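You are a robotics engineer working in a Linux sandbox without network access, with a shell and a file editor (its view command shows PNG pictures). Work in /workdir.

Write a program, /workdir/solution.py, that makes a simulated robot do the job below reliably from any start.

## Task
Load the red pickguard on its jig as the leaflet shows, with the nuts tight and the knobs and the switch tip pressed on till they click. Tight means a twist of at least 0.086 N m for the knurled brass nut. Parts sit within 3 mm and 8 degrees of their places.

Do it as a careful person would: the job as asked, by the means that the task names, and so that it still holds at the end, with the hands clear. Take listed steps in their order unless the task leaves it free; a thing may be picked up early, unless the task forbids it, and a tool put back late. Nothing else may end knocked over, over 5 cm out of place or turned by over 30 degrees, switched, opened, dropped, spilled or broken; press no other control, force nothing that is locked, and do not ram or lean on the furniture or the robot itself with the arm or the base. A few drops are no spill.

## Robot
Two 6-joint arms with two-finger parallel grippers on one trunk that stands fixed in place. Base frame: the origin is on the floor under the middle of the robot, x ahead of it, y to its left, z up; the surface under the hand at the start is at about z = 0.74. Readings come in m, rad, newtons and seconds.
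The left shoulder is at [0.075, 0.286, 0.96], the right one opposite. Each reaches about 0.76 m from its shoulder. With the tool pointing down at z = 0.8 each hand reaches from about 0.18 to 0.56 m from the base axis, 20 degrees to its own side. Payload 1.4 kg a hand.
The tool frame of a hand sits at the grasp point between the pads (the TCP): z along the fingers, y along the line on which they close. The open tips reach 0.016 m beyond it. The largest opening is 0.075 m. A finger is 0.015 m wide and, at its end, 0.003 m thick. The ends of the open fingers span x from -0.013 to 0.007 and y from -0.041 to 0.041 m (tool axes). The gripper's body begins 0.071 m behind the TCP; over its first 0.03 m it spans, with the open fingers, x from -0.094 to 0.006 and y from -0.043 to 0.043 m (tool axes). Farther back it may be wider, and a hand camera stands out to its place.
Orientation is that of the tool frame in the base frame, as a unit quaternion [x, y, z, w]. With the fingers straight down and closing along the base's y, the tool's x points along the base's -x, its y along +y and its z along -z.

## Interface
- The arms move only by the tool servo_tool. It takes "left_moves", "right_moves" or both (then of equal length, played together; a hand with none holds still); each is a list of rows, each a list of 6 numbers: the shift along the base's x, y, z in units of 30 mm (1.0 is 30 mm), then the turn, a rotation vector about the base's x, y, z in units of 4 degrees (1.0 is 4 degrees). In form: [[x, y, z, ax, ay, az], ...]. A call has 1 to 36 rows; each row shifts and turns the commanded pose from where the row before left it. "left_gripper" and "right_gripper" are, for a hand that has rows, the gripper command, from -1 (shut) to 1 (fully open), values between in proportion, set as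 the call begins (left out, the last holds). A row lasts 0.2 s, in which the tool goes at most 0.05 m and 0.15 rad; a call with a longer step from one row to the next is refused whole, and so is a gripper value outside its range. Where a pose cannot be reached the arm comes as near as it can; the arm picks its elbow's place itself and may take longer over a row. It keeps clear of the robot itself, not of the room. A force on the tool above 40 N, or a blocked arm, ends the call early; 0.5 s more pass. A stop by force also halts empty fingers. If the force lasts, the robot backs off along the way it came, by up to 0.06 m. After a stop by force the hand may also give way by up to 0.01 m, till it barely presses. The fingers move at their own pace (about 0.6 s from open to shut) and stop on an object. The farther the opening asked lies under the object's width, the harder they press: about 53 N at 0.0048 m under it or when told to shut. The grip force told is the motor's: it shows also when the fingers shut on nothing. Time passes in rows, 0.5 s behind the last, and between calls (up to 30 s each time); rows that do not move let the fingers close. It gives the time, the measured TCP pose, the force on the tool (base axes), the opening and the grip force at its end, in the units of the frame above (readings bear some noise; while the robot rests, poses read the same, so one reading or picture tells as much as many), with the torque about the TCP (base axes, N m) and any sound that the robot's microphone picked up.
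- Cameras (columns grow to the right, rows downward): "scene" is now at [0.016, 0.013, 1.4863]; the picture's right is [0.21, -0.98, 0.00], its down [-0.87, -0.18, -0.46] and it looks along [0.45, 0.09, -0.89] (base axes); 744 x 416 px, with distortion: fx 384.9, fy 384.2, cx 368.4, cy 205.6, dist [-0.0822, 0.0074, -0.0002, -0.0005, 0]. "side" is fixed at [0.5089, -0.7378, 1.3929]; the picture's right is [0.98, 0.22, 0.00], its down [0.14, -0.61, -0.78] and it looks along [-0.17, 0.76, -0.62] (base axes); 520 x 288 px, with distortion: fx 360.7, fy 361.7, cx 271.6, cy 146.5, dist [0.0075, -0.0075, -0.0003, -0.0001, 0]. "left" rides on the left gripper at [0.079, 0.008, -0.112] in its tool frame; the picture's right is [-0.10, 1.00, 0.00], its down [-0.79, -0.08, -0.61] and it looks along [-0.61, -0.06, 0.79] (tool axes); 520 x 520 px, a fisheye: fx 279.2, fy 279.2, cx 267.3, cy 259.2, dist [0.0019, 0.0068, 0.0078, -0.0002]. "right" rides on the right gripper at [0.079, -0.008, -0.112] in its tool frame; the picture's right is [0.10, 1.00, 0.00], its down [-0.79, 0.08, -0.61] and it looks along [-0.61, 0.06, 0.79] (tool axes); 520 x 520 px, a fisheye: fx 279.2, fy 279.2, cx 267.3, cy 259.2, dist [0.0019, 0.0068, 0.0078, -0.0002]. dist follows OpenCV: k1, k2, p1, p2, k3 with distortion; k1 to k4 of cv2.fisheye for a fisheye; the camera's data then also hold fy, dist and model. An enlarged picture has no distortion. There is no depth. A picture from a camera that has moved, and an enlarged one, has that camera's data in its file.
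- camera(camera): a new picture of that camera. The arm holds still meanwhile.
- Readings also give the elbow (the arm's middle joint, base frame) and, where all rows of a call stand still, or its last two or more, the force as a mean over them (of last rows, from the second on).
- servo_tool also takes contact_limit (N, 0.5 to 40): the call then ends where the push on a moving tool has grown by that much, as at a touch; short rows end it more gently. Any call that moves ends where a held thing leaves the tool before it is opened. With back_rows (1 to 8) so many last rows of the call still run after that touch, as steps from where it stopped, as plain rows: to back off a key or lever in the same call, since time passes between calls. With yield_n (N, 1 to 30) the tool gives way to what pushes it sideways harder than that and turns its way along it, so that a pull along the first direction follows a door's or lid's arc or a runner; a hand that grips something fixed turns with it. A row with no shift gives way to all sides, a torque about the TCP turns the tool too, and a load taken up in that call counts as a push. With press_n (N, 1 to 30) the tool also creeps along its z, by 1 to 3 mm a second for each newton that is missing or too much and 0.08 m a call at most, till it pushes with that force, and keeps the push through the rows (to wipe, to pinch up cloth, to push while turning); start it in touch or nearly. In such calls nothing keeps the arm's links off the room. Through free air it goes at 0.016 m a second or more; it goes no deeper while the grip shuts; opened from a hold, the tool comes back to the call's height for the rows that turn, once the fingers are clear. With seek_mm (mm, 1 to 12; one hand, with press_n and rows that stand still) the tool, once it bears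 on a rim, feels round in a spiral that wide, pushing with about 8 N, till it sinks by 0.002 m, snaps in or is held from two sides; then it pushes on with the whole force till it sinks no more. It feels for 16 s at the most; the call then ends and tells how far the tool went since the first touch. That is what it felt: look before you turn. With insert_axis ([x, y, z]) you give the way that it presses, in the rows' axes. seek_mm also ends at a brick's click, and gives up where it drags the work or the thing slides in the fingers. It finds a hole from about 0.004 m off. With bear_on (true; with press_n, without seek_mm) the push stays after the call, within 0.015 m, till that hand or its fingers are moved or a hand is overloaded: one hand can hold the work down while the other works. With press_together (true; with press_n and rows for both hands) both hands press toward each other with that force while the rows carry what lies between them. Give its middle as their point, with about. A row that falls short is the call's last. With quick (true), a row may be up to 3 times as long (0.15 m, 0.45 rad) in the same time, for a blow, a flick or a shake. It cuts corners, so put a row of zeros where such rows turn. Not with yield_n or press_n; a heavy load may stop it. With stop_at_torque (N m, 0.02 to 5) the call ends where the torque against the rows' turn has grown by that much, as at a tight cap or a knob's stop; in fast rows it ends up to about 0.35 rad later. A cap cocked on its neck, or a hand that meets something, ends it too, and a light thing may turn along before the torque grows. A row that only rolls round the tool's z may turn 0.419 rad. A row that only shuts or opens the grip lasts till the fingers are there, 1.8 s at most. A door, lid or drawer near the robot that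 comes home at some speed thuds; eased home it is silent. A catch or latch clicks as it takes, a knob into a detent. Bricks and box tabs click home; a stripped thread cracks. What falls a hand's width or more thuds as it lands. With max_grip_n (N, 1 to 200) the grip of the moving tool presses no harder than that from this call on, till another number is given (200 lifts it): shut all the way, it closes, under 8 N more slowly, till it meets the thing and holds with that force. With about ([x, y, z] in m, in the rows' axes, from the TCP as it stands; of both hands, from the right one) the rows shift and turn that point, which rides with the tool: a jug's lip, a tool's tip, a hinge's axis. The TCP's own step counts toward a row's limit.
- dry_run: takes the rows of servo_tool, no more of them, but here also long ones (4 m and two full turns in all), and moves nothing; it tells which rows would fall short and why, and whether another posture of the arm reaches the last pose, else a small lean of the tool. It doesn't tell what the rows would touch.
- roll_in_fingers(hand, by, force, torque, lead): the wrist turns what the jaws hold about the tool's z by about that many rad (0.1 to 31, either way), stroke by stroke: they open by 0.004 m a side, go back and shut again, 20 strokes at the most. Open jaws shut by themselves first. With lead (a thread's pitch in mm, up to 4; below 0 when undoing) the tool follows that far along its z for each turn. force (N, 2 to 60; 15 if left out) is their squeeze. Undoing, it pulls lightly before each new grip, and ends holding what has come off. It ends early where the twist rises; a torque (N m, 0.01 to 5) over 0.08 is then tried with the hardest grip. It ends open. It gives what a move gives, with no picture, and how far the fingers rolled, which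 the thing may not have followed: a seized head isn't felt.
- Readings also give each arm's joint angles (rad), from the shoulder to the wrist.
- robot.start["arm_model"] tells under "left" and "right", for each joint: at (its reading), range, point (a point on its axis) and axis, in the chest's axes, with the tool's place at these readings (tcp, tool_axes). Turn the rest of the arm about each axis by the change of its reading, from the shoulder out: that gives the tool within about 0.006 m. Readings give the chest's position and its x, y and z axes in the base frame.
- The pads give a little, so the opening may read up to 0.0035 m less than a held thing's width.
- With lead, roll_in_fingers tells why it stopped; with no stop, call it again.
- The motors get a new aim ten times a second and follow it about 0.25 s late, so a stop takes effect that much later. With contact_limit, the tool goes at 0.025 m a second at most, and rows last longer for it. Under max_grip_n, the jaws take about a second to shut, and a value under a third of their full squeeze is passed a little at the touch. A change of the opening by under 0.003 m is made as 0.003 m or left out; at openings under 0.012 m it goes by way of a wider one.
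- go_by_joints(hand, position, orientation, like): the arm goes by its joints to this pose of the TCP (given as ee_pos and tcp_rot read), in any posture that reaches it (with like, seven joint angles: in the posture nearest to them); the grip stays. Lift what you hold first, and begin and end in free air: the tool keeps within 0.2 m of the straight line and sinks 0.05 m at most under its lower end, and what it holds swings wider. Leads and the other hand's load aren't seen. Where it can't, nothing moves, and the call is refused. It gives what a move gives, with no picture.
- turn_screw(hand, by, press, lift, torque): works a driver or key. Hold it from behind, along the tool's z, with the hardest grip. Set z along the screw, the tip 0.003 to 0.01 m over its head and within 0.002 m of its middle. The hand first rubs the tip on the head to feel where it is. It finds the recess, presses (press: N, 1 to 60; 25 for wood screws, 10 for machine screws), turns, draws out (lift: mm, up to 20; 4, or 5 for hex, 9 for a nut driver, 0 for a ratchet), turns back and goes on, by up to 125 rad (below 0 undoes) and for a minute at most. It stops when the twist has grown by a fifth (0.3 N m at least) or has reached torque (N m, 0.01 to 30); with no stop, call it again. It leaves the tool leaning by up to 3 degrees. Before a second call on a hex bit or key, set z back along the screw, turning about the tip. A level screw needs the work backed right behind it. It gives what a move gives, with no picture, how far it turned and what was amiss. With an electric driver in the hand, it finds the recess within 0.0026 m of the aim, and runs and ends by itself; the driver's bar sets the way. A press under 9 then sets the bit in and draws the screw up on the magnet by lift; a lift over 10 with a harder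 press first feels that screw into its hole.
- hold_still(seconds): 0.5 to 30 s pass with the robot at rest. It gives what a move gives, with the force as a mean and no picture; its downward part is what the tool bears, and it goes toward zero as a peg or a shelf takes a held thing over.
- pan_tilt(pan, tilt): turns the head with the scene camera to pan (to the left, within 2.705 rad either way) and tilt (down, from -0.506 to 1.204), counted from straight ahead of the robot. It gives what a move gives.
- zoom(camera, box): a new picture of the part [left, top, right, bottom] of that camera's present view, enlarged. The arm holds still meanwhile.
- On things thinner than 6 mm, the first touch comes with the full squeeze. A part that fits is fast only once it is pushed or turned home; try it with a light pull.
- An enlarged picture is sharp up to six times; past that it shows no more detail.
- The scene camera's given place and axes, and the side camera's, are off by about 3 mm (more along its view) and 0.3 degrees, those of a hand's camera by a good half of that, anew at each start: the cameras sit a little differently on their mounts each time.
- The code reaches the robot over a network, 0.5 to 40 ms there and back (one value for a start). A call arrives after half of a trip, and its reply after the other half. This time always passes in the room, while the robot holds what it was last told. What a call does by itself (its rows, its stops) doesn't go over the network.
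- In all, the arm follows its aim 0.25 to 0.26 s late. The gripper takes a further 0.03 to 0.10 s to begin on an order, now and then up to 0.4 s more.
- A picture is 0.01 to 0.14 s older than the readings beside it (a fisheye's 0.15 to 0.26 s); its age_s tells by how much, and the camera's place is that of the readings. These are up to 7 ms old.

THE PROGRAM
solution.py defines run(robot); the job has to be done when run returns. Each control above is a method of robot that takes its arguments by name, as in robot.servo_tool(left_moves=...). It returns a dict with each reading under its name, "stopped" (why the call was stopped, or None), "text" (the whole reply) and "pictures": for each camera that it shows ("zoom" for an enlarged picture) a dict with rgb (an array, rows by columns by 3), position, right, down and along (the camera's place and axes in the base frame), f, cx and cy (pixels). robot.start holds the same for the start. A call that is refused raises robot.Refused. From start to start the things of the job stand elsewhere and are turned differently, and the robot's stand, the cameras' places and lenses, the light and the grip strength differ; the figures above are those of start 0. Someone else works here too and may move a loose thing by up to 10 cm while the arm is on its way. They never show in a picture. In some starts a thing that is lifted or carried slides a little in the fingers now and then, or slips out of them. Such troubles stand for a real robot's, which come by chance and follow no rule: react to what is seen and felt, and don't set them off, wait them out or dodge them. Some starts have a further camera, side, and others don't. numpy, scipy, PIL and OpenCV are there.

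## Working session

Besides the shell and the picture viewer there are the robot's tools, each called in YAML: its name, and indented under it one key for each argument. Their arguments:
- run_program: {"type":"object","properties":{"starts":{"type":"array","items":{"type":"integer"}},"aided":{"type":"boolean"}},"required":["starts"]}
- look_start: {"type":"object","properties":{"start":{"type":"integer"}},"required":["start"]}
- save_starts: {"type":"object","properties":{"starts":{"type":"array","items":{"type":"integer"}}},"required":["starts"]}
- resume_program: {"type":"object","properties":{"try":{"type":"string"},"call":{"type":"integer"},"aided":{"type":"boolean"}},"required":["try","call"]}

Start 0 reads:
time: 0.0
left_ee_pos: [0.2645, 0.0697, 1.007]
left_tcp_rot: [0.002, 1.0, -0.002, 0.003]
left_ft_force: [0.7, -0.1, 0.2]
left_moment: [0.0, 0.01, 0.03]
left_width: 0.075
left_grip_force: 0.0
left_joint angles: [0.749, 0.255, 0.0, 1.428, 1.45, 1.573, 0.744]
left_elbow: [0.1241, 0.2411, 1.2149]
right_ee_pos: [0.3043, -0.1346, 0.9971]
right_tcp_rot: [-0.002, 1.0, 0.003, -0.001]
right_ft_force: [-0.3, 0.0, -0.8]
right_moment: [0.01, -0.03, -0.03]
right_width: 0.075
right_grip_force: 0.0
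right_joint angles: [0.518, 0.23, 0.0, 1.499, 1.408, 1.564, 0.515]
right_elbow: [0.1301, -0.26, 1.217]
chest position: [0.0, 0.0001, 0.96]
chest axes: [[1.0, 0.0, 0.0], [0.0, 1.0, 0.0], [0.0, 0.0, 1.0]]
head pan, tilt: [0.206, 1.096]
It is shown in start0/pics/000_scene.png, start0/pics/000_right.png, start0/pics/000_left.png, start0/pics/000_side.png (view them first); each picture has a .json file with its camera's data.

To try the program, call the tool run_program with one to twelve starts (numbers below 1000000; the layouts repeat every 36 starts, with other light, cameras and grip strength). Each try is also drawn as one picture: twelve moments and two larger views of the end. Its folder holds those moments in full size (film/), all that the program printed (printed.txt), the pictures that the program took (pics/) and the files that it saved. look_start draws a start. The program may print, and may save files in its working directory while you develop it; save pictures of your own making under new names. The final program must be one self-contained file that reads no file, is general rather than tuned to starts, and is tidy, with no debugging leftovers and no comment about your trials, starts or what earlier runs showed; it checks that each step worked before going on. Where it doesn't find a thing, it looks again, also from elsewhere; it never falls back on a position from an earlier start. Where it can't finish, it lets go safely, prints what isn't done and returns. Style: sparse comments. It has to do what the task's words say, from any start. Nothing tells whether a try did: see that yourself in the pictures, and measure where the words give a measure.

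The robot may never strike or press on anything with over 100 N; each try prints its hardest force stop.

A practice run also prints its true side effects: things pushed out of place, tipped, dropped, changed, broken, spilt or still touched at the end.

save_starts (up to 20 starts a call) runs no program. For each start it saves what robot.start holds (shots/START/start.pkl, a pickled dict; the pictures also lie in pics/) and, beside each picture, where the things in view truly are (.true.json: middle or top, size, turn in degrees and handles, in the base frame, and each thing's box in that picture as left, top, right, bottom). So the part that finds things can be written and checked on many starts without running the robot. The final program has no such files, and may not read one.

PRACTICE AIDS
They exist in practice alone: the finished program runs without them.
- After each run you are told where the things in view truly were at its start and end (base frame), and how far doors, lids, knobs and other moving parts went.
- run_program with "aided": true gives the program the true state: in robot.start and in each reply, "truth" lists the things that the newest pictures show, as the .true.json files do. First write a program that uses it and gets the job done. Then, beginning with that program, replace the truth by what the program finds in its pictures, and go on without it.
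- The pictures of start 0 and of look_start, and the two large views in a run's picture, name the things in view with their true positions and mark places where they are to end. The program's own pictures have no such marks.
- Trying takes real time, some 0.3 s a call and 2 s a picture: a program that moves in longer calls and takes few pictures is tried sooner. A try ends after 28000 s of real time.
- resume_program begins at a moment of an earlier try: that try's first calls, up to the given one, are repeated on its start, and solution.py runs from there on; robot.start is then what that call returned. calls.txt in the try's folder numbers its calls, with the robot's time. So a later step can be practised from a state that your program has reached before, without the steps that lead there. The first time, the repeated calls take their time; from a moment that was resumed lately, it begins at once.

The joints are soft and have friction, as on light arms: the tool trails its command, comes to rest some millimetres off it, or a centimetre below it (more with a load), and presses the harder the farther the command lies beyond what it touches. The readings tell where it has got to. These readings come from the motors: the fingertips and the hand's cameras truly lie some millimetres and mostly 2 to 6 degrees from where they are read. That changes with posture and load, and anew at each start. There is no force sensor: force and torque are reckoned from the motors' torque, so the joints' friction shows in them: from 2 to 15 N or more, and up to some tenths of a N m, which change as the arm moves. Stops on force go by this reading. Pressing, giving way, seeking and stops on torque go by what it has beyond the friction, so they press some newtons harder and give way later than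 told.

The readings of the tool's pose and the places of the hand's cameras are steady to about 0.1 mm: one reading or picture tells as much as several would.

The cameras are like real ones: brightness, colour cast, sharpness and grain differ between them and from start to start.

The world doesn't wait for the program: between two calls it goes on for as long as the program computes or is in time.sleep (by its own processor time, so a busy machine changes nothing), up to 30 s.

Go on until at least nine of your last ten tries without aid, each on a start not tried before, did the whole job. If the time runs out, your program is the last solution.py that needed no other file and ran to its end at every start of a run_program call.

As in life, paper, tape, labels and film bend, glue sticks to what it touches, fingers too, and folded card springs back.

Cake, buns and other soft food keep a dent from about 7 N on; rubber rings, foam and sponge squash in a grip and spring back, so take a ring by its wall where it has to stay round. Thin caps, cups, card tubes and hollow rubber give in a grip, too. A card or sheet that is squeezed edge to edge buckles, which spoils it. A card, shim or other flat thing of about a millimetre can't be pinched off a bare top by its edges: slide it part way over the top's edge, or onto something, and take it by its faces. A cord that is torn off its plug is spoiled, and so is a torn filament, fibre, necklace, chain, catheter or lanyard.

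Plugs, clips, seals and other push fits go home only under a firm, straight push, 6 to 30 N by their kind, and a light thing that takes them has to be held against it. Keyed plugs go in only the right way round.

```bash
cd /workdir; ls -laR . | head -60; cat start0/pics/*.json; nproc; free -g; python3 -c "import cv2, scipy, numpy; print(cv2.__version__, scipy.__version__, numpy.__version__)"; pip list 2>/dev/null | head -80
```

```text
.:
total 16
drwxr-xr-x  4 agent agent 4096 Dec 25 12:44 .
drwxr-xr-x 22 root  root  4096 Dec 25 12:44 ..
drwxr-xr-x  2 agent agent 4096 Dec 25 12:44 pics
drwxr-xr-x  3 agent agent 4096 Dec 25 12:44 start0

./pics:
total 8
drwxr-xr-x 2 agent agent 4096 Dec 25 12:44 .
drwxr-xr-x 4 agent agent 4096 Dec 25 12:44 ..

./start0:
total 12
drwxr-xr-x 3 agent agent 4096 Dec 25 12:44 .
drwxr-xr-x 4 agent agent 4096 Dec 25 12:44 ..
drwxr-xr-x 2 agent agent 4096 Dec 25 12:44 pics

./start0/pics:
total 1540
drwxr-xr-x 2 agent agent   4096 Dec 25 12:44 .
drwxr-xr-x 3 agent agent   4096 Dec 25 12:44 ..
-rw-r--r-- 1 agent agent    275 Jan  1  1970 000_left.json
-rw-r--r-- 1 agent agent 406941 Jan  1  1970 000_left.png
-rw-r--r-- 1 agent agent    273 Jan  1  1970 000_right.json
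-rw-r--r-- 1 agent agent 370657 Jan  1  1970 000_right.png
-rw-r--r-- 1 agent agent    276 Jan  1  1970 000_scene.json
-rw-r--r-- 1 agent agent 521207 Jan  1  1970 000_scene.png
-rw-r--r-- 1 agent agent    278 Jan  1  1970 000_side.json
-rw-r--r-- 1 agent agent 243903 Jan  1  1970 000_side.png
{"position": [0.1842, 0.0773, 1.119], "right": [0.1004, 0.9949, -0.0027], "down": [0.7819, -0.0771, 0.6187], "along": [0.6153, -0.0643, -0.7856], "f": 279.2, "cx": 267.3, "cy": 259.2, "fy": 279.2, "dist": [0.0019, 0.0068, 0.0078, -0.0002], "model": "fisheye", "age_s": 0.202}{"position": [0.225, -0.1432, 1.1096], "right": [-0.1017, 0.9948, 0.0067], "down": [0.7874, 0.0763, 0.6118], "along": [0.6081, 0.0675, -0.791], "f": 279.2, "cx": 267.3, "cy": 259.2, "fy": 279.2, "dist": [0.0019, 0.0068, 0.0078, -0.0002], "model": "fisheye", "age_s": 0.225}{"position": [0.016, 0.013, 1.4863], "right": [0.2051, -0.9787, 0.0], "down": [-0.8707, -0.1824, -0.4568], "along": [0.4471, 0.0937, -0.8896], "f": 384.9, "cx": 368.4, "cy": 205.6, "fy": 384.2, "dist": [-0.0822, 0.0074, -0.0002, -0.0005, 0], "model": "radial", "age_s": 0.126}{"position": [0.5089, -0.7378, 1.3929], "right": [0.9754, 0.2206, 0.0], "down": [0.1371, -0.6062, -0.7834], "along": [-0.1728, 0.7641, -0.6215], "f": 360.7, "cx": 271.6, "cy": 146.5, "fy": 361.7, "dist": [0.0075, -0.0075, -0.0003, -0.0001, 0], "model": "radial", "age_s": 0.118}2
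               total        used        free      shared  buff/cache   available
Mem:               3           0           3           0           0           3
Swap:              0           0           0
4.12.0 1.16.1 2.3.5
```

View /workdir/start0/pics/000_scene.png

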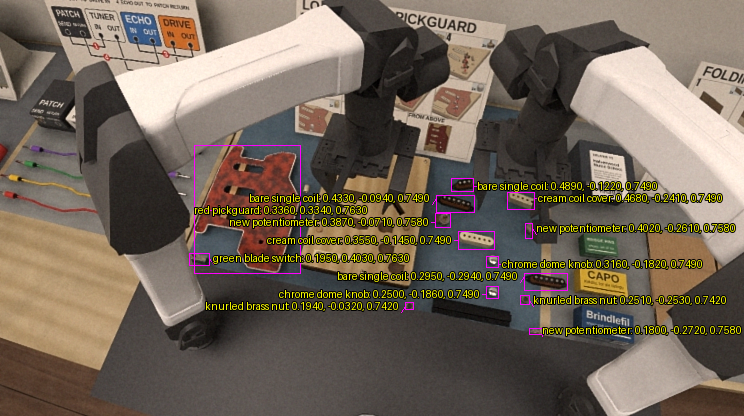

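View /workdir/start0/pics/000_right.png

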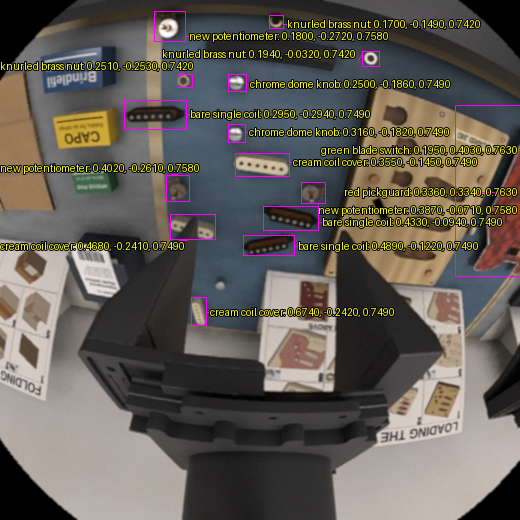

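View /workdir/start0/pics/000_left.png

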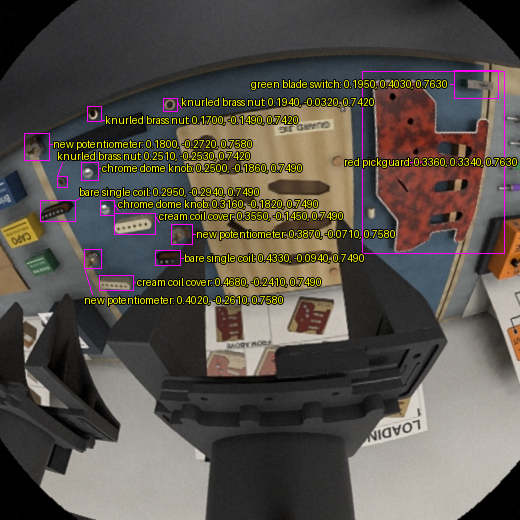

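View /workdir/start0/pics/000_side.png

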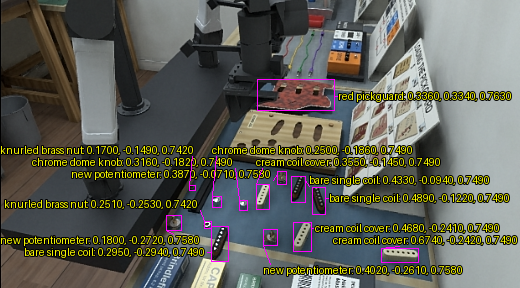

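save_starts:
  starts: [0,1,2,3,4,5,6,7,8,9,10,11,12,13,14,15,16,17]

```text
shots/0: start.pkl, pics/000_scene.true.json, pics/000_right.true.json, pics/000_left.true.json, pics/000_side.true.json
shots/1: start.pkl, pics/000_scene.true.json, pics/000_right.true.json, pics/000_left.true.json, pics/000_side.true.json
shots/2: start.pkl, pics/000_scene.true.json, pics/000_right.true.json, pics/000_left.true.json, pics/000_side.true.json
shots/3: start.pkl, pics/000_scene.true.json, pics/000_right.true.json, pics/000_left.true.json, pics/000_side.true.json
shots/4: start.pkl, pics/000_scene.true.json, pics/000_right.true.json, pics/000_left.true.json, pics/000_side.true.json
shots/5: start.pkl, pics/000_scene.true.json, pics/000_right.true.json, pics/000_left.true.json, pics/000_side.true.json
shots/6: start.pkl, pics/000_scene.true.json, pics/000_right.true.json, pics/000_left.true.json, pics/000_side.true.json
shots/7: start.pkl, pics/000_scene.true.json, pics/000_right.true.json, pics/000_left.true.json, pics/000_side.true.json
shots/8: start.pkl, pics/000_scene.true.json, pics/000_right.true.json, pics/000_left.true.json, pics/000_side.true.json
shots/9: start.pkl, pics/000_scene.true.json, pics/000_right.true.json, pics/000_left.true.json, pics/000_side.true.json
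shots/10: start.pkl, pics/000_scene.true.json, pics/000_right.true.json, pics/000_left.true.json, pics/000_side.true.json
shots/11: start.pkl, pics/000_scene.true.json, pics/000_right.true.json, pics/000_left.true.json, pics/000_side.true.json
shots/12: start.pkl, pics/000_scene.true.json, pics/000_right.true.json, pics/000_left.true.json, pics/000_side.true.json
shots/13: start.pkl, pics/000_scene.true.json, pics/000_right.true.json, pics/000_left.true.json, pics/000_side.true.json
shots/14: start.pkl, pics/000_scene.true.json, pics/000_right.true.json, pics/000_left.true.json, pics/000_side.true.json
shots/15: start.pkl, pics/000_scene.true.json, pics/000_right.true.json, pics/000_left.true.json, pics/000_side.true.json
shots/16: start.pkl, pics/000_scene.true.json, pics/000_right.true.json, pics/000_left.true.json, pics/000_side.true.json
shots/17: start.pkl, pics/000_scene.true.json, pics/000_right.true.json, pics/000_left.true.json, pics/000_side.true.json
```

look_start:
  start: 1

```text
time: 0.0
left_ee_pos: [0.3108, 0.1198, 0.9689]
left_tcp_rot: [0.001, 1.0, -0.002, 0.0]
left_ft_force: [-0.1, -0.1, 0.4]
left_moment: [-0.01, 0.01, 0.0]
left_width: 0.075
left_grip_force: 0.2
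left_joint angles: [0.548, 0.279, 0.0, 1.55, 1.311, 1.567, 0.545]
left_elbow: [0.139, 0.2519, 1.2139]
right_ee_pos: [0.2908, -0.1638, 1.0223]
right_tcp_rot: [0.001, 1.0, 0.003, 0.0]
right_ft_force: [0.2, -0.3, 0.1]
right_moment: [-0.03, -0.01, 0.03]
right_width: 0.075
right_grip_force: 0.2
right_joint angles: [0.457, 0.141, 0.0, 1.506, 1.492, 1.566, 0.459]
right_elbow: [0.111, -0.2749, 1.221]
chest position: [0.0001, 0.0001, 0.96]
chest axes: [[1.0, 0.0004, 0.0], [-0.0004, 1.0, 0.0], [0.0, 0.0, 1.0]]
head pan, tilt: [0.188, 1.1]
pictures: runs/002_start1/pics/000_scene.png, runs/002_start1/pics/000_right.png, runs/002_start1/pics/000_left.png, runs/002_start1/pics/000_side.png
```

```bash
cd /workdir; ls -R shots/0; for f in shots/0/pics/*.true.json; do echo $f; cat $f; echo; done; python3 -c "
import pickle
d=pickle.load(open('shots/0/start.pkl','rb'))
for k,v in d.items():
    if k=='pictures':
        for c,p in v.items(): print(c,{a:(b if a!='rgb' else b.shape) for a,b in p.items()})
    else: print(k,repr(v))
"
```

```text
shots/0:
pics
start.pkl

shots/0/pics:
000_left.json
000_left.png
000_left.true.json
000_right.json
000_right.png
000_right.true.json
000_scene.json
000_scene.png
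000_scene.true.json
000_side.json
000_side.png
000_side.true.json
shots/0/pics/000_left.true.json
{"time_s": 0.0, "things": [{"name": "red pickguard", "centre": [0.336, 0.334, 0.763], "size": [0.202, 0.278, 0.002], "yaw": -89.0, "tilt": 0, "foot_top_z": [0.762, 0.764], "box": [362, 71, 504, 253]}, {"name": "bare single coil", "centre": [0.489, -0.122, 0.749], "size": [0.084, 0.021, 0.019], "yaw": -69.0, "tilt": 0, "foot_top_z": [0.74, 0.759]}, {"name": "cream coil cover", "centre": [0.674, -0.242, 0.749], "size": [0.07, 0.019, 0.018], "yaw": 7.0, "tilt": 0, "foot_top_z": [0.74, 0.758]}, {"name": "new potentiometer", "centre": [0.387, -0.071, 0.758], "size": [0.03, 0.024, 0.036], "yaw": 92.0, "tilt": 0, "foot_top_z": [0.74, 0.776], "box": [171, 224, 192, 244]}, {"name": "bare single coil", "centre": [0.433, -0.094, 0.749], "size": [0.084, 0.021, 0.019], "yaw": -97.0, "tilt": 0, "foot_top_z": [0.74, 0.759], "box": [155, 250, 180, 265]}, {"name": "cream coil cover", "centre": [0.468, -0.241, 0.749], "size": [0.07, 0.019, 0.018], "yaw": -102.0, "tilt": 0, "foot_top_z": [0.74, 0.758], "box": [99, 275, 133, 290]}, {"name": "new potentiometer", "centre": [0.18, -0.272, 0.758], "size": [0.03, 0.024, 0.036], "yaw": -175.0, "tilt": 0, "foot_top_z": [0.74, 0.776], "box": [24, 133, 49, 160]}, {"name": "bare single coil", "centre": [0.295, -0.294, 0.749], "size": [0.084, 0.021, 0.019], "yaw": 91.0, "tilt": 0, "foot_top_z": [0.74, 0.759], "box": [40, 200, 75, 221]}, {"name": "cream coil cover", "centre": [0.355, -0.145, 0.749], "size": [0.07, 0.019, 0.018], "yaw": -92.0, "tilt": 0, "foot_top_z": [0.74, 0.758], "box": [114, 213, 155, 234]}, {"name": "new potentiometer", "centre": [0.402, -0.261, 0.758], "size": [0.03, 0.024, 0.036], "yaw": -156.0, "tilt": 0, "foot_top_z": [0.74, 0.776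], "box": [84, 249, 101, 268]}, {"name": "green blade switch", "centre": [0.195, 0.403, 0.763], "size": [0.05, 0.012, 0.046], "yaw": -89.0, "tilt": 0, "foot_top_z": [0.74, 0.786], "box": [454, 70, 498, 98]}, {"name": "knurled brass nut", "centre": [0.251, -0.253, 0.742], "size": [0.015, 0.015, 0.005], "yaw": -164.0, "tilt": 0, "foot_top_z": [0.74, 0.745], "box": [57, 176, 67, 187]}, {"name": "chrome dome knob", "centre": [0.316, -0.182, 0.749], "size": [0.019, 0.019, 0.019], "yaw": -19.0, "tilt": 0, "foot_top_z": [0.74, 0.759], "box": [100, 200, 114, 215]}, {"name": "knurled brass nut", "centre": [0.194, -0.032, 0.742], "size": [0.015, 0.015, 0.005], "yaw": 162.0, "tilt": 0, "foot_top_z": [0.74, 0.745], "box": [163, 98, 177, 111]}, {"name": "chrome dome knob", "centre": [0.25, -0.186, 0.749], "size": [0.019, 0.019, 0.019], "yaw": -86.0, "tilt": 0, "foot_top_z": [0.74, 0.759], "box": [81, 162, 98, 180]}, {"name": "knurled brass nut", "centre": [0.17, -0.149, 0.742], "size": [0.015, 0.015, 0.005], "yaw": 170.0, "tilt": 0, "foot_top_z": [0.74, 0.745], "box": [87, 106, 101, 121]}]}
shots/0/pics/000_right.true.json
{"time_s": 0.0, "things": [{"name": "red pickguard", "centre": [0.336, 0.334, 0.763], "size": [0.202, 0.278, 0.002], "yaw": -89.0, "tilt": 0, "foot_top_z": [0.762, 0.764], "box": [455, 105, 578, 276]}, {"name": "bare single coil", "centre": [0.489, -0.122, 0.749], "size": [0.084, 0.021, 0.019], "yaw": -69.0, "tilt": 0, "foot_top_z": [0.74, 0.759], "box": [243, 235, 294, 255]}, {"name": "cream coil cover", "centre": [0.674, -0.242, 0.749], "size": [0.07, 0.019, 0.018], "yaw": 7.0, "tilt": 0, "foot_top_z": [0.74, 0.758], "box": [191, 297, 206, 325]}, {"name": "new potentiometer", "centre": [0.387, -0.071, 0.758], "size": [0.03, 0.024, 0.036], "yaw": 92.0, "tilt": 0,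 "foot_top_z": [0.74, 0.776], "box": [301, 182, 325, 203]}, {"name": "bare single coil", "centre": [0.433, -0.094, 0.749], "size": [0.084, 0.021, 0.019], "yaw": -97.0, "tilt": 0, "foot_top_z": [0.74, 0.759], "box": [263, 206, 318, 230]}, {"name": "cream coil cover", "centre": [0.468, -0.241, 0.749], "size": [0.07, 0.019, 0.018], "yaw": -102.0, "tilt": 0, "foot_top_z": [0.74, 0.758], "box": [170, 214, 215, 239]}, {"name": "new potentiometer", "centre": [0.18, -0.272, 0.758], "size": [0.03, 0.024, 0.036], "yaw": -175.0, "tilt": 0, "foot_top_z": [0.74, 0.776], "box": [154, 11, 185, 41]}, {"name": "bare single coil", "centre": [0.295, -0.294, 0.749], "size": [0.084, 0.021, 0.019], "yaw": 91.0, "tilt": 0, "foot_top_z": [0.74, 0.759], "box": [124, 100, 186, 129]}, {"name": "cream coil cover", "centre": [0.355, -0.145, 0.749], "size": [0.07, 0.019, 0.018], "yaw": -92.0, "tilt": 0, "foot_top_z": [0.74, 0.758], "box": [235, 153, 289, 176]}, {"name": "new potentiometer", "centre": [0.402, -0.261, 0.758], "size": [0.03, 0.024, 0.036], "yaw": -156.0, "tilt": 0, "foot_top_z": [0.74, 0.776], "box": [166, 175, 189, 201]}, {"name": "green blade switch", "centre": [0.195, 0.403, 0.763], "size": [0.05, 0.012, 0.046], "yaw": -89.0, "tilt": 0, "foot_top_z": [0.74, 0.786], "box": [564, 146, 585, 165]}, {"name": "knurled brass nut", "centre": [0.251, -0.253, 0.742], "size": [0.015, 0.015, 0.005], "yaw": -164.0, "tilt": 0, "foot_top_z": [0.74, 0.745], "box": [177, 74, 192, 87]}, {"name": "chrome dome knob", "centre": [0.316, -0.182, 0.749], "size": [0.019, 0.019, 0.019], "yaw": -19.0, "tilt": 0, "foot_top_z": [0.74, 0.759], "box": [228, 124, 245, 142]}, {"name": "knurled brass nut", "centre": [0.194, -0.032, 0.742], "size": [0.015, 0.015, 0.005], "yaw": 162.0, "tilt": 0, "foot_top_z": [0.74, 0.745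], "box": [362, 51, 379, 66]}, {"name": "chrome dome knob", "centre": [0.25, -0.186, 0.749], "size": [0.019, 0.019, 0.019], "yaw": -86.0, "tilt": 0, "foot_top_z": [0.74, 0.759], "box": [228, 74, 246, 91]}, {"name": "knurled brass nut", "centre": [0.17, -0.149, 0.742], "size": [0.015, 0.015, 0.005], "yaw": 170.0, "tilt": 0, "foot_top_z": [0.74, 0.745], "box": [269, 15, 283, 28]}]}
shots/0/pics/000_scene.true.json
{"time_s": 0.0, "things": [{"name": "red pickguard", "centre": [0.336, 0.334, 0.763], "size": [0.202, 0.278, 0.002], "yaw": -89.0, "tilt": 0, "foot_top_z": [0.762, 0.764], "box": [194, 145, 300, 273]}, {"name": "bare single coil", "centre": [0.489, -0.122, 0.749], "size": [0.084, 0.021, 0.019], "yaw": -69.0, "tilt": 0, "foot_top_z": [0.74, 0.759], "box": [451, 178, 473, 191]}, {"name": "cream coil cover", "centre": [0.674, -0.242, 0.749], "size": [0.07, 0.019, 0.018], "yaw": 7.0, "tilt": 0, "foot_top_z": [0.74, 0.758]}, {"name": "new potentiometer", "centre": [0.387, -0.071, 0.758], "size": [0.03, 0.024, 0.036], "yaw": 92.0, "tilt": 0, "foot_top_z": [0.74, 0.776], "box": [435, 213, 450, 227]}, {"name": "bare single coil", "centre": [0.433, -0.094, 0.749], "size": [0.084, 0.021, 0.019], "yaw": -97.0, "tilt": 0, "foot_top_z": [0.74, 0.759], "box": [436, 195, 474, 212]}, {"name": "cream coil cover", "centre": [0.468, -0.241, 0.749], "size": [0.07, 0.019, 0.018], "yaw": -102.0, "tilt": 0, "foot_top_z": [0.74, 0.758], "box": [507, 192, 534, 209]}, {"name": "new potentiometer", "centre": [0.18, -0.272, 0.758], "size": [0.03, 0.024, 0.036], "yaw": -175.0, "tilt": 0, "foot_top_z": [0.74, 0.776], "box": [529, 328, 542, 334]}, {"name": "bare single coil", "centre": [0.295, -0.294, 0.749], "size": [0.084, 0.021, 0.019], "yaw": 91.0, "tilt": 0, "foot_top_z": [0.74, 0.759], "box":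 [524, 273, 567, 290]}, {"name": "cream coil cover", "centre": [0.355, -0.145, 0.749], "size": [0.07, 0.019, 0.018], "yaw": -92.0, "tilt": 0, "foot_top_z": [0.74, 0.758], "box": [458, 231, 494, 249]}, {"name": "new potentiometer", "centre": [0.402, -0.261, 0.758], "size": [0.03, 0.024, 0.036], "yaw": -156.0, "tilt": 0, "foot_top_z": [0.74, 0.776], "box": [525, 223, 532, 238]}, {"name": "green blade switch", "centre": [0.195, 0.403, 0.763], "size": [0.05, 0.012, 0.046], "yaw": -89.0, "tilt": 0, "foot_top_z": [0.74, 0.786], "box": [189, 253, 209, 265]}, {"name": "knurled brass nut", "centre": [0.251, -0.253, 0.742], "size": [0.015, 0.015, 0.005], "yaw": -164.0, "tilt": 0, "foot_top_z": [0.74, 0.745], "box": [520, 295, 529, 304]}, {"name": "chrome dome knob", "centre": [0.316, -0.182, 0.749], "size": [0.019, 0.019, 0.019], "yaw": -19.0, "tilt": 0, "foot_top_z": [0.74, 0.759], "box": [486, 256, 498, 267]}, {"name": "knurled brass nut", "centre": [0.194, -0.032, 0.742], "size": [0.015, 0.015, 0.005], "yaw": 162.0, "tilt": 0, "foot_top_z": [0.74, 0.745], "box": [405, 302, 413, 309]}, {"name": "chrome dome knob", "centre": [0.25, -0.186, 0.749], "size": [0.019, 0.019, 0.019], "yaw": -86.0, "tilt": 0, "foot_top_z": [0.74, 0.759], "box": [486, 286, 498, 298]}, {"name": "knurled brass nut", "centre": [0.17, -0.149, 0.742], "size": [0.015, 0.015, 0.005], "yaw": 170.0, "tilt": 0, "foot_top_z": [0.74, 0.745]}]}
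shots/0/pics/000_side.true.json
{"time_s": 0.0, "things": [{"name": "red pickguard", "centre": [0.336, 0.334, 0.763], "size": [0.202, 0.278, 0.002], "yaw": -89.0, "tilt": 0, "foot_top_z": [0.762, 0.764], "box": [257, 79, 334, 110]}, {"name": "bare single coil", "centre": [0.489, -0.122, 0.749], "size": [0.084, 0.021, 0.019], "yaw": -69.0, "tilt": 0, "foot_top_z": [0.74, 0.759], "box": [312, 187, 325, 214]}, {"name": "cream coil cover", "centre": [0.674, -0.242, 0.749], "size": [0.07, 0.019, 0.018], "yaw": 7.0, "tilt": 0, "foot_top_z": [0.74, 0.758], "box": [381, 248, 418, 262]}, {"name": "new potentiometer", "centre": [0.387, -0.071, 0.758], "size": [0.03, 0.024, 0.036], "yaw": 92.0, "tilt": 0, "foot_top_z": [0.74, 0.776], "box": [277, 171, 286, 184]}, {"name": "bare single coil", "centre": [0.433, -0.094, 0.749], "size": [0.084, 0.021, 0.019], "yaw": -97.0, "tilt": 0, "foot_top_z": [0.74, 0.759], "box": [291, 176, 305, 202]}, {"name": "cream coil cover", "centre": [0.468, -0.241, 0.749], "size": [0.07, 0.019, 0.018], "yaw": -102.0, "tilt": 0, "foot_top_z": [0.74, 0.758], "box": [293, 222, 311, 251]}, {"name": "new potentiometer", "centre": [0.18, -0.272, 0.758], "size": [0.03, 0.024, 0.036], "yaw": -175.0, "tilt": 0, "foot_top_z": [0.74, 0.776], "box": [166, 215, 181, 230]}, {"name": "bare single coil", "centre": [0.295, -0.294, 0.749], "size": [0.084, 0.021, 0.019], "yaw": 91.0, "tilt": 0, "foot_top_z": [0.74, 0.759], "box": [211, 226, 228, 261]}, {"name": "cream coil cover", "centre": [0.355, -0.145, 0.749], "size": [0.07, 0.019, 0.018], "yaw": -92.0, "tilt": 0, "foot_top_z": [0.74, 0.758], "box": [256, 184, 269, 209]}, {"name": "new potentiometer", "centre": [0.402, -0.261, 0.758], "size": [0.03, 0.024, 0.036], "yaw": -156.0, "tilt": 0, "foot_top_z": [0.74, 0.776], "box":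 [263, 229, 277, 245]}, {"name": "green blade switch", "centre": [0.195, 0.403, 0.763], "size": [0.05, 0.012, 0.046], "yaw": -89.0, "tilt": 0, "foot_top_z": [0.74, 0.786]}, {"name": "knurled brass nut", "centre": [0.251, -0.253, 0.742], "size": [0.015, 0.015, 0.005], "yaw": -164.0, "tilt": 0, "foot_top_z": [0.74, 0.745], "box": [204, 221, 211, 228]}, {"name": "chrome dome knob", "centre": [0.316, -0.182, 0.749], "size": [0.019, 0.019, 0.019], "yaw": -19.0, "tilt": 0, "foot_top_z": [0.74, 0.759], "box": [239, 200, 247, 210]}, {"name": "knurled brass nut", "centre": [0.194, -0.032, 0.742], "size": [0.015, 0.015, 0.005], "yaw": 162.0, "tilt": 0, "foot_top_z": [0.74, 0.745]}, {"name": "chrome dome knob", "centre": [0.25, -0.186, 0.749], "size": [0.019, 0.019, 0.019], "yaw": -86.0, "tilt": 0, "foot_top_z": [0.74, 0.759], "box": [212, 196, 221, 207]}, {"name": "knurled brass nut", "centre": [0.17, -0.149, 0.742], "size": [0.015, 0.015, 0.005], "yaw": 170.0, "tilt": 0, "foot_top_z": [0.74, 0.745], "box": [189, 185, 195, 190]}]}
stopped None
text 'time: 0.0\nleft_ee_pos: [0.2645, 0.0697, 1.007]\nleft_tcp_rot: [0.002, 1.0, -0.002, 0.003]\nleft_ft_force: [0.7, -0.1, 0.2]\nleft_moment: [0.0, 0.01, 0.03]\nleft_width: 0.075\nleft_grip_force: 0.0\nleft_joint angles: [0.749, 0.255, 0.0, 1.428, 1.45, 1.573, 0.744]\nleft_elbow: [0.1241, 0.2411, 1.2149]\nright_ee_pos: [0.3043, -0.1346, 0.9971]\nright_tcp_rot: [-0.002, 1.0, 0.003, -0.001]\nright_ft_force: [-0.3, 0.0, -0.8]\nright_moment: [0.01, -0.03, -0.03]\nright_width: 0.075\nright_grip_force: 0.0\nright_joint angles: [0.518, 0.23, 0.0, 1.499, 1.408, 1.564, 0.515]\nright_elbow: [0.1301, -0.26, 1.217]\nchest position: [0.0, 0.0001, 0.96]\nchest axes: [[1.0, 0.0, 0.0], [0.0, 1.0, 0.0], [0.0, 0.0, 1.0]]\nhead pan, tilt: [0.206, 1.096]'
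time 0.0
left_ee_pos [0.2645, 0.0697, 1.007]
left_tcp_rot [0.002, 1.0, -0.002, 0.003]
left_ft_force [0.7, -0.1, 0.2]
left_moment [0.0, 0.01, 0.03]
left_width 0.075
left_grip_force 0.0
left_joint angles [0.749, 0.255, 0.0, 1.428, 1.45, 1.573, 0.744]
left_elbow [0.1241, 0.2411, 1.2149]
right_ee_pos [0.3043, -0.1346, 0.9971]
right_tcp_rot [-0.002, 1.0, 0.003, -0.001]
right_ft_force [-0.3, 0.0, -0.8]
right_moment [0.01, -0.03, -0.03]
right_width 0.075
right_grip_force 0.0
right_joint angles [0.518, 0.23, 0.0, 1.499, 1.408, 1.564, 0.515]
right_elbow [0.1301, -0.26, 1.217]
chest position [0.0, 0.0001, 0.96]
chest axes [[1.0, 0.0, 0.0], [0.0, 1.0, 0.0], [0.0, 0.0, 1.0]]
head pan, tilt [0.206, 1.096]
scene {'position': array([0.016 , 0.013 , 1.4863]), 'right': array([ 0.2051, -0.9787,  0.    ]), 'down': array([-0.8707, -0.1824, -0.4568]), 'along': array([ 0.4471,  0.0937, -0.8896]), 'f': 384.9, 'cx': 368.4, 'cy': 205.6, 'fy': 384.2, 'dist': array([-0.0822,  0.0074, -0.0002, -0.0005,  0.    ]), 'model': 'radial', 'age_s': 0.126, 'rgb': (416, 744, 3)}
right {'position': array([ 0.225 , -0.1432,  1.1096]), 'right': array([-0.1017,  0.9948,  0.0067]), 'down': array([0.7874, 0.0763, 0.6118]), 'along': array([ 0.6081,  0.0675, -0.791 ]), 'f': 279.2, 'cx': 267.3, 'cy': 259.2, 'fy': 279.2, 'dist': array([ 0.0019,  0.0068,  0.0078, -0.0002]), 'model': 'fisheye', 'age_s': 0.225, 'rgb': (520, 520, 3)}
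left {'position': array([0.1842, 0.0773, 1.119 ]), 'right': array([ 0.1004,  0.9949, -0.0027]), 'down': array([ 0.7819, -0.0771,  0.6187]), 'along': array([ 0.6153, -0.0643, -0.7856]), 'f': 279.2, 'cx': 267.3, 'cy': 259.2, 'fy': 279.2, 'dist': array([ 0.0019,  0.0068,  0.0078, -0.0002]), 'model': 'fisheye', 'age_s': 0.202, 'rgb': (520, 520, 3)}
side {'position': array([ 0.5089, -0.7378,  1.3929]), 'right': array([0.9754, 0.2206, 0.    ]), 'down': array([ 0.1371, -0.6062, -0.7834]), 'along': array([-0.1728,  0.7641, -0.6215]), 'f': 360.7, 'cx': 271.6, 'cy': 146.5, 'fy': 361.7, 'dist': array([ 0.0075, -0.0075, -0.0003, -0.0001,  0.    ]), 'model': 'radial', 'age_s': 0.118, 'rgb': (288, 520, 3)}
arm_model {'left': {'at': [0.7484, 0.25569, 0.0, 1.42733, 1.45072, 1.57307, 0.74421], 'range': [[-2.58309, 3.01942], [-1.53589, 2.05949], [0.0, 0.0], [0.03491, 3.05433], [-1.53589, 1.53589], [0.03491, 3.10669], [-2.05949, 2.05949]], 'point': [[0.06, 0.3, -0.0409], [0.0746, 0.2864, 0.0], [0.0746, 0.2864, 0.0], [0.1236, 0.241, 0.2554], [0.3069, 0.0707, 0.2876], [0.3363, 0.0435, 0.2139], [0.3076, 0.0702, 0.1783]], 'axis': [[0.0, 0.0, -1.0], [0.6804, 0.7328, 0.0], [0.0, 0.0, 0.0], [0.6804, 0.7328, 0.0], [0.6804, 0.7328, 0.0], [0.7328, -0.6804, 0.0079], [-0.0073, 0.0037, 1.0]], 'slides': [False, False, False, False, False, False, False], 'tcp': [0.2646, 0.0699, 0.047], 'tool_axes': [[-1.0, 0.0041, -0.0074], [0.0041, 1.0, -0.0037], [0.0073, -0.0037, -1.0]]}, 'right': {'at': [0.51801, 0.23108, 0.0, 1.49994, 1.40883, 1.56399, 0.51487], 'range': [[-2.58309, 3.01942], [-1.53589, 2.05949], [0.0, 0.0], [0.03491, 3.05433], [-1.53589, 1.53589], [0.03491, 3.10669], [-2.05949, 2.05949]], 'point': [[0.06, -0.3, -0.0409], [0.0774, -0.2901, 0.0], [0.0774, -0.2901, 0.0], [0.1299, -0.2601, 0.257], [0.3484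, -0.1357, 0.2771], [0.3828, -0.1161, 0.2032], [0.3484, -0.1354, 0.1678]], 'axis': [[0.0, 0.0, 1.0], [-0.4951, 0.8688, 0.0], [0.0, 0.0, 0.0], [-0.4951, 0.8688, 0.0], [-0.4951, 0.8688, 0.0], [-0.8688, -0.4951, -0.0018], [-0.0018, 0.0068, -1.0]], 'slides': [False, False, False, False, False, False, False], 'tcp': [0.3042, -0.1346, 0.0369], 'tool_axes': [[-1.0, -0.003, 0.0018], [-0.003, 1.0, 0.0068], [-0.0018, 0.0068, -1.0]]}}
```

View /workdir/runs/002_start1/pics/000_scene.png

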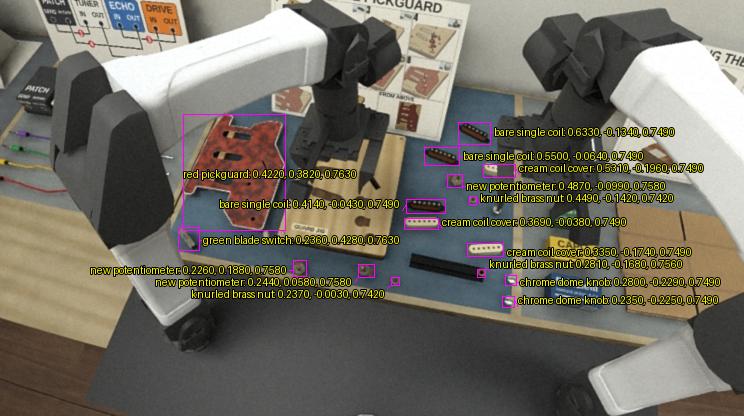

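```bash
cd /workdir; cat > solution.py <<'EOF'
import numpy as np, cv2, pickle
def save(r, name):
    for c,p in r['pictures'].items():
        cv2.imwrite(f'{name}_{c}.png', p['rgb'][:,:,::-1])
def run(robot):
    s = robot.start
    print(s.keys())
    print(dir(robot))
    L=np.array(s['left_ee_pos']); R=np.array(s['right_ee_pos'])
    dl=(np.array([0.25,0.50,1.05])-L)/0.03/12; dr=(np.array([0.25,-0.50,1.05])-R)/0.03/12
    r=robot.servo_tool(left_moves=[list(dl)+[0,0,0]]*12,right_moves=[list(dr)+[0,0,0]]*12)
    print(r['text']); print(r.keys()); print(r['pictures'].keys())
    r=robot.pan_tilt(pan=0.15,tilt=0.95)
    print(r['text']); print(r['pictures'].keys())
    r=robot.camera(camera='scene'); print(r['text'])
    for box in ([270,40,480,220],[280,60,380,140],[360,60,460,140],[280,130,380,210],[360,130,460,210],[250,200,450,380],[150,180,330,360],[400,180,600,380]):
        r=robot.zoom(camera='scene',box=box)
        print(r['text']); print({k:(v if k!='rgb' else v.shape) for k,v in r['pictures']['zoom'].items()})
EOF
python3 - <<'EOF'
import pickle,cv2,numpy as np
ims=[]
for i in range(18):
    d=pickle.load(open(f'/workdir/shots/{i}/start.pkl','rb'))
    print(i,list(d['pictures'].keys()) if 'pictures' in d else [k for k in d if k in('scene','side','left','right')], d['head pan, tilt'], d['left_ee_pos'], d['right_ee_pos'], d['chest position'])
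    p=d['pictures']['scene']
    ims.append(cv2.resize(p['rgb'][:,:,::-1],(744,416)))
for k in range(3):
    m=np.vstack([np.hstack(ims[k*6+2*j:k*6+2*j+2]) for j in range(3)])
    cv2.imwrite(f'/workdir/pics/m{k}.png',m)
EOF
```

```text
0 ['scene', 'right', 'left', 'side'] [0.206, 1.096] [0.2645, 0.0697, 1.007] [0.3043, -0.1346, 0.9971] [0.0, 0.0001, 0.96]
1 ['scene', 'right', 'left', 'side'] [0.188, 1.1] [0.3108, 0.1198, 0.9689] [0.2908, -0.1638, 1.0223] [0.0001, 0.0001, 0.96]
2 ['scene', 'right', 'left', 'side'] [0.382, 1.049] [0.2976, 0.1514, 0.9684] [0.3152, -0.1113, 0.9685] [0.0001, -0.0, 0.9602]
3 ['scene', 'right', 'left', 'side'] [0.098, 1.073] [0.2655, 0.0663, 1.0171] [0.2798, -0.1808, 1.026] [0.0, -0.0, 0.9599]
4 ['scene', 'right', 'left', 'side'] [0.134, 1.094] [0.2721, 0.0317, 0.9692] [0.3416, -0.2483, 0.9684] [-0.0002, 0.0001, 0.9602]
5 ['scene', 'right', 'left', 'side'] [0.321, 1.145] [0.3113, 0.1168, 0.969] [0.3015, -0.1415, 0.9682] [0.0002, -0.0, 0.9602]
6 ['scene', 'right', 'left', 'side'] [0.216, 1.133] [0.3229, 0.0842, 0.9698] [0.3401, -0.1992, 0.9683] [0.0001, 0.0001, 0.96]
7 ['scene', 'right', 'left', 'side'] [0.099, 1.117] [0.2728, 0.0174, 0.9693] [0.3079, -0.2456, 1.0277] [-0.0, -0.0, 0.9599]
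8 ['scene', 'right', 'left', 'side'] [0.096, 1.033] [0.2621, 0.0811, 1.0004] [0.3185, -0.2318, 0.9891] [-0.0001, -0.0, 0.9601]
9 ['scene', 'right', 'left', 'side'] [0.093, 1.037] [0.2664, 0.0578, 0.9701] [0.3415, -0.2761, 0.9688] [0.0, -0.0002, 0.96]
10 ['scene', 'right', 'left', 'side'] [0.316, 1.11] [0.3086, 0.1243, 0.969] [0.3438, -0.1928, 0.9685] [0.0001, 0.0, 0.96]
11 ['scene', 'right', 'left', 'side'] [0.314, 1.133] [0.2644, 0.0678, 0.9692] [0.3106, -0.123, 0.9692] [-0.0, -0.0003, 0.9599]
12 ['scene', 'right', 'left', 'side'] [0.122, 1.105] [0.3134, 0.1052, 0.9687] [0.3354, -0.2067, 0.9685] [0.0001, -0.0, 0.96]
13 ['scene', 'right', 'left', 'side'] [0.082, 1.079] [0.2732, 0.0096, 0.9699] [0.3088, -0.3047, 0.968] [-0.0001, 0.0, 0.9599]
14 ['scene', 'right', 'left', 'side'] [-0.087, 1.07] [0.319, 0.0947, 0.9693] [0.3608, -0.2385, 0.9688] [0.0001, 0.0, 0.96]
15 ['scene', 'right', 'left', 'side'] [-0.073, 1.038] [0.2677, 0.0579, 0.9688] [0.2267, -0.502, 0.9677] [-0.0, 0.0001, 0.9601]
16 ['scene', 'right', 'left', 'side'] [0.232, 1.049] [0.2655, 0.0664, 0.9686] [0.2964, -0.1533, 1.0072] [0.0001, 0.0, 0.96]
17 ['scene', 'right', 'left', 'side'] [0.408, 1.028] [0.3072, 0.13, 0.991] [0.2779, -0.4449, 0.9661] [0.0, -0.0, 0.96]
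```

run_program:
  starts: [0]
  aided: true

```text
start 0: the program ran to its end; ended at 4 s after 11 calls; force stops 0; side effects: none; picture: runs/003_start0/film.png
truly, at the start (base frame, m): red pickguard middle [0.336, 0.334, 0.763], turned -89.0 degrees; bare single coil middle [0.489, -0.122, 0.749], turned -69.0 degrees; cream coil cover middle [0.674, -0.242, 0.749], turned 7.0 degrees; new potentiometer middle [0.387, -0.071, 0.758], turned 92.0 degrees; bare single coil middle [0.433, -0.094, 0.749], turned -97.0 degrees; cream coil cover middle [0.468, -0.241, 0.749], turned -102.0 degrees; new potentiometer middle [0.18, -0.272, 0.758], turned -175.0 degrees; bare single coil middle [0.295, -0.294, 0.749], turned 91.0 degrees; cream coil cover middle [0.355, -0.145, 0.749], turned -92.0 degrees; new potentiometer middle [0.402, -0.261, 0.758], turned -156.0 degrees; green blade switch middle [0.195, 0.403, 0.763], turned -89.0 degrees; knurled brass nut middle [0.251, -0.253, 0.742], turned -164.0 degrees; chrome dome knob middle [0.316, -0.182, 0.749], turned -19.0 degrees; knurled brass nut middle [0.194, -0.032, 0.742], turned 162.0 degrees; chrome dome knob middle [0.25, -0.186, 0.749], turned -86.0 degrees; knurled brass nut middle [0.17, -0.149, 0.742], turned 170.0 degrees
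truly, at the end (base frame, m): red pickguard middle [0.336, 0.334, 0.763], turned -89.0 degrees; bare single coil middle [0.489, -0.122, 0.749], turned -69.0 degrees; cream coil cover middle [0.674, -0.242, 0.749], turned 7.0 degrees; new potentiometer middle [0.387, -0.071, 0.758], turned 92.0 degrees; bare single coil middle [0.433, -0.094, 0.749], turned -97.0 degrees; cream coil cover middle [0.468, -0.241, 0.749], turned -102.0 degrees; new potentiometer middle [0.18, -0.272, 0.758], turned -175.0 degrees; bare single coil middle [0.295, -0.294, 0.749], turned 91.0 degrees; cream coil cover middle [0.355, -0.145, 0.749], turned -92.0 degrees; new potentiometer middle [0.402, -0.261, 0.758], turned -156.0 degrees; green blade switch middle [0.195, 0.403, 0.763], turned -89.0 degrees; knurled brass nut middle [0.251, -0.253, 0.742], turned -164.0 degrees; chrome dome knob middle [0.316, -0.182, 0.749], turned -19.0 degrees; knurled brass nut middle [0.194, -0.032, 0.742], turned 162.0 degrees; chrome dome knob middle [0.25, -0.186, 0.749], turned -86.0 degrees; knurled brass nut middle [0.17, -0.149, 0.742], turned 170.0 degrees
[0.0, 1.0, 0.0], [0.0, 0.0, 1.0]]
head pan, tilt: [0.15, 0.951]
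dict_keys([])
taken
2.26 times; it has an f, cx and cy of its own
{'position': array([0.0258, 0.0108, 1.4963]), 'right': array([ 0.1491, -0.9888,  0.    ]), 'down': array([-0.8048, -0.1214, -0.5811]), 'along': array([ 0.5746,  0.0866, -0.8139]), 'f': 870.5, 'cx': 356.3, 'cy': 383.8, 'age_s': 0.102, 'rgb': (417, 744, 3)}
5.06 times; it has an f, cx and cy of its own
{'position': array([0.0258, 0.0108, 1.4963]), 'right': array([ 0.1491, -0.9888,  0.    ]), 'down': array([-0.8047, -0.1213, -0.5811]), 'along': array([ 0.5746,  0.0866, -0.8138]), 'f': 1948.8, 'cx': 569.6, 'cy': 750.5, 'age_s': 0.099, 'rgb': (417, 744, 3)}
5.06 times; it has an f, cx and cy of its own
{'position': array([0.0258, 0.0108, 1.4963]), 'right': array([ 0.1491, -0.9888,  0.    ]), 'down': array([-0.8047, -0.1213, -0.5811]), 'along': array([ 0.5746,  0.0866, -0.8138]), 'f': 1946.7, 'cx': 157.6, 'cy': 750.2, 'age_s': 0.119, 'rgb': (417, 744, 3)}
5.17 times; it has an f, cx and cy of its own
{'position': array([0.0258, 0.0108, 1.4963]), 'right': array([ 0.1491, -0.9888,  0.    ]), 'down': array([-0.8047, -0.1213, -0.5811]), 'along': array([ 0.5746,  0.0866, -0.8138]), 'f': 1989.0, 'cx': 572.0, 'cy': 393.9, 'age_s': 0.106, 'rgb': (417, 744, 3)}
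5.16 times; it has an f, cx and cy of its own
{'position': array([0.0258, 0.0108, 1.4963]), 'right': array([ 0.1491, -0.9888,  0.    ]), 'down': array([-0.8047, -0.1213, -0.5811]), 'along': array([ 0.5746,  0.0866, -0.8138]), 'f': 1986.8, 'cx': 155.1, 'cy': 393.9, 'age_s': 0.116, 'rgb': (417, 744, 3)}
2.25 times; it has an f, cx and cy of its own
{'position': array([0.0258, 0.0108, 1.4963]), 'right': array([ 0.1491, -0.9888,  0.    ]), 'down': array([-0.8047, -0.1213, -0.5811]), 'along': array([ 0.5746,  0.0866, -0.8138]), 'f': 867.9, 'cx': 414.6, 'cy': 12.6, 'age_s': 0.112, 'rgb': (417, 744, 3)}
2.22 times; it has an f, cx and cy of its own
{'position': array([0.0259, 0.0108, 1.4963]), 'right': array([ 0.1491, -0.9888,  0.    ]), 'down': array([-0.8047, -0.1213, -0.5811]), 'along': array([ 0.5746,  0.0866, -0.8138]), 'f': 855.5, 'cx': 667.4, 'cy': 58.3, 'age_s': 0.099, 'rgb': (417, 744, 3)}
1.98 times; it has an f, cx and cy of its own
{'position': array([0.0259, 0.0108, 1.4963]), 'right': array([ 0.1491, -0.9888,  0.    ]), 'down': array([-0.8047, -0.1213, -0.5811]), 'along': array([ 0.5746,  0.0866, -0.8138]), 'f': 762.8, 'cx': 98.9, 'cy': 52.4, 'age_s': 0.109, 'rgb': (417, 744, 3)}
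```

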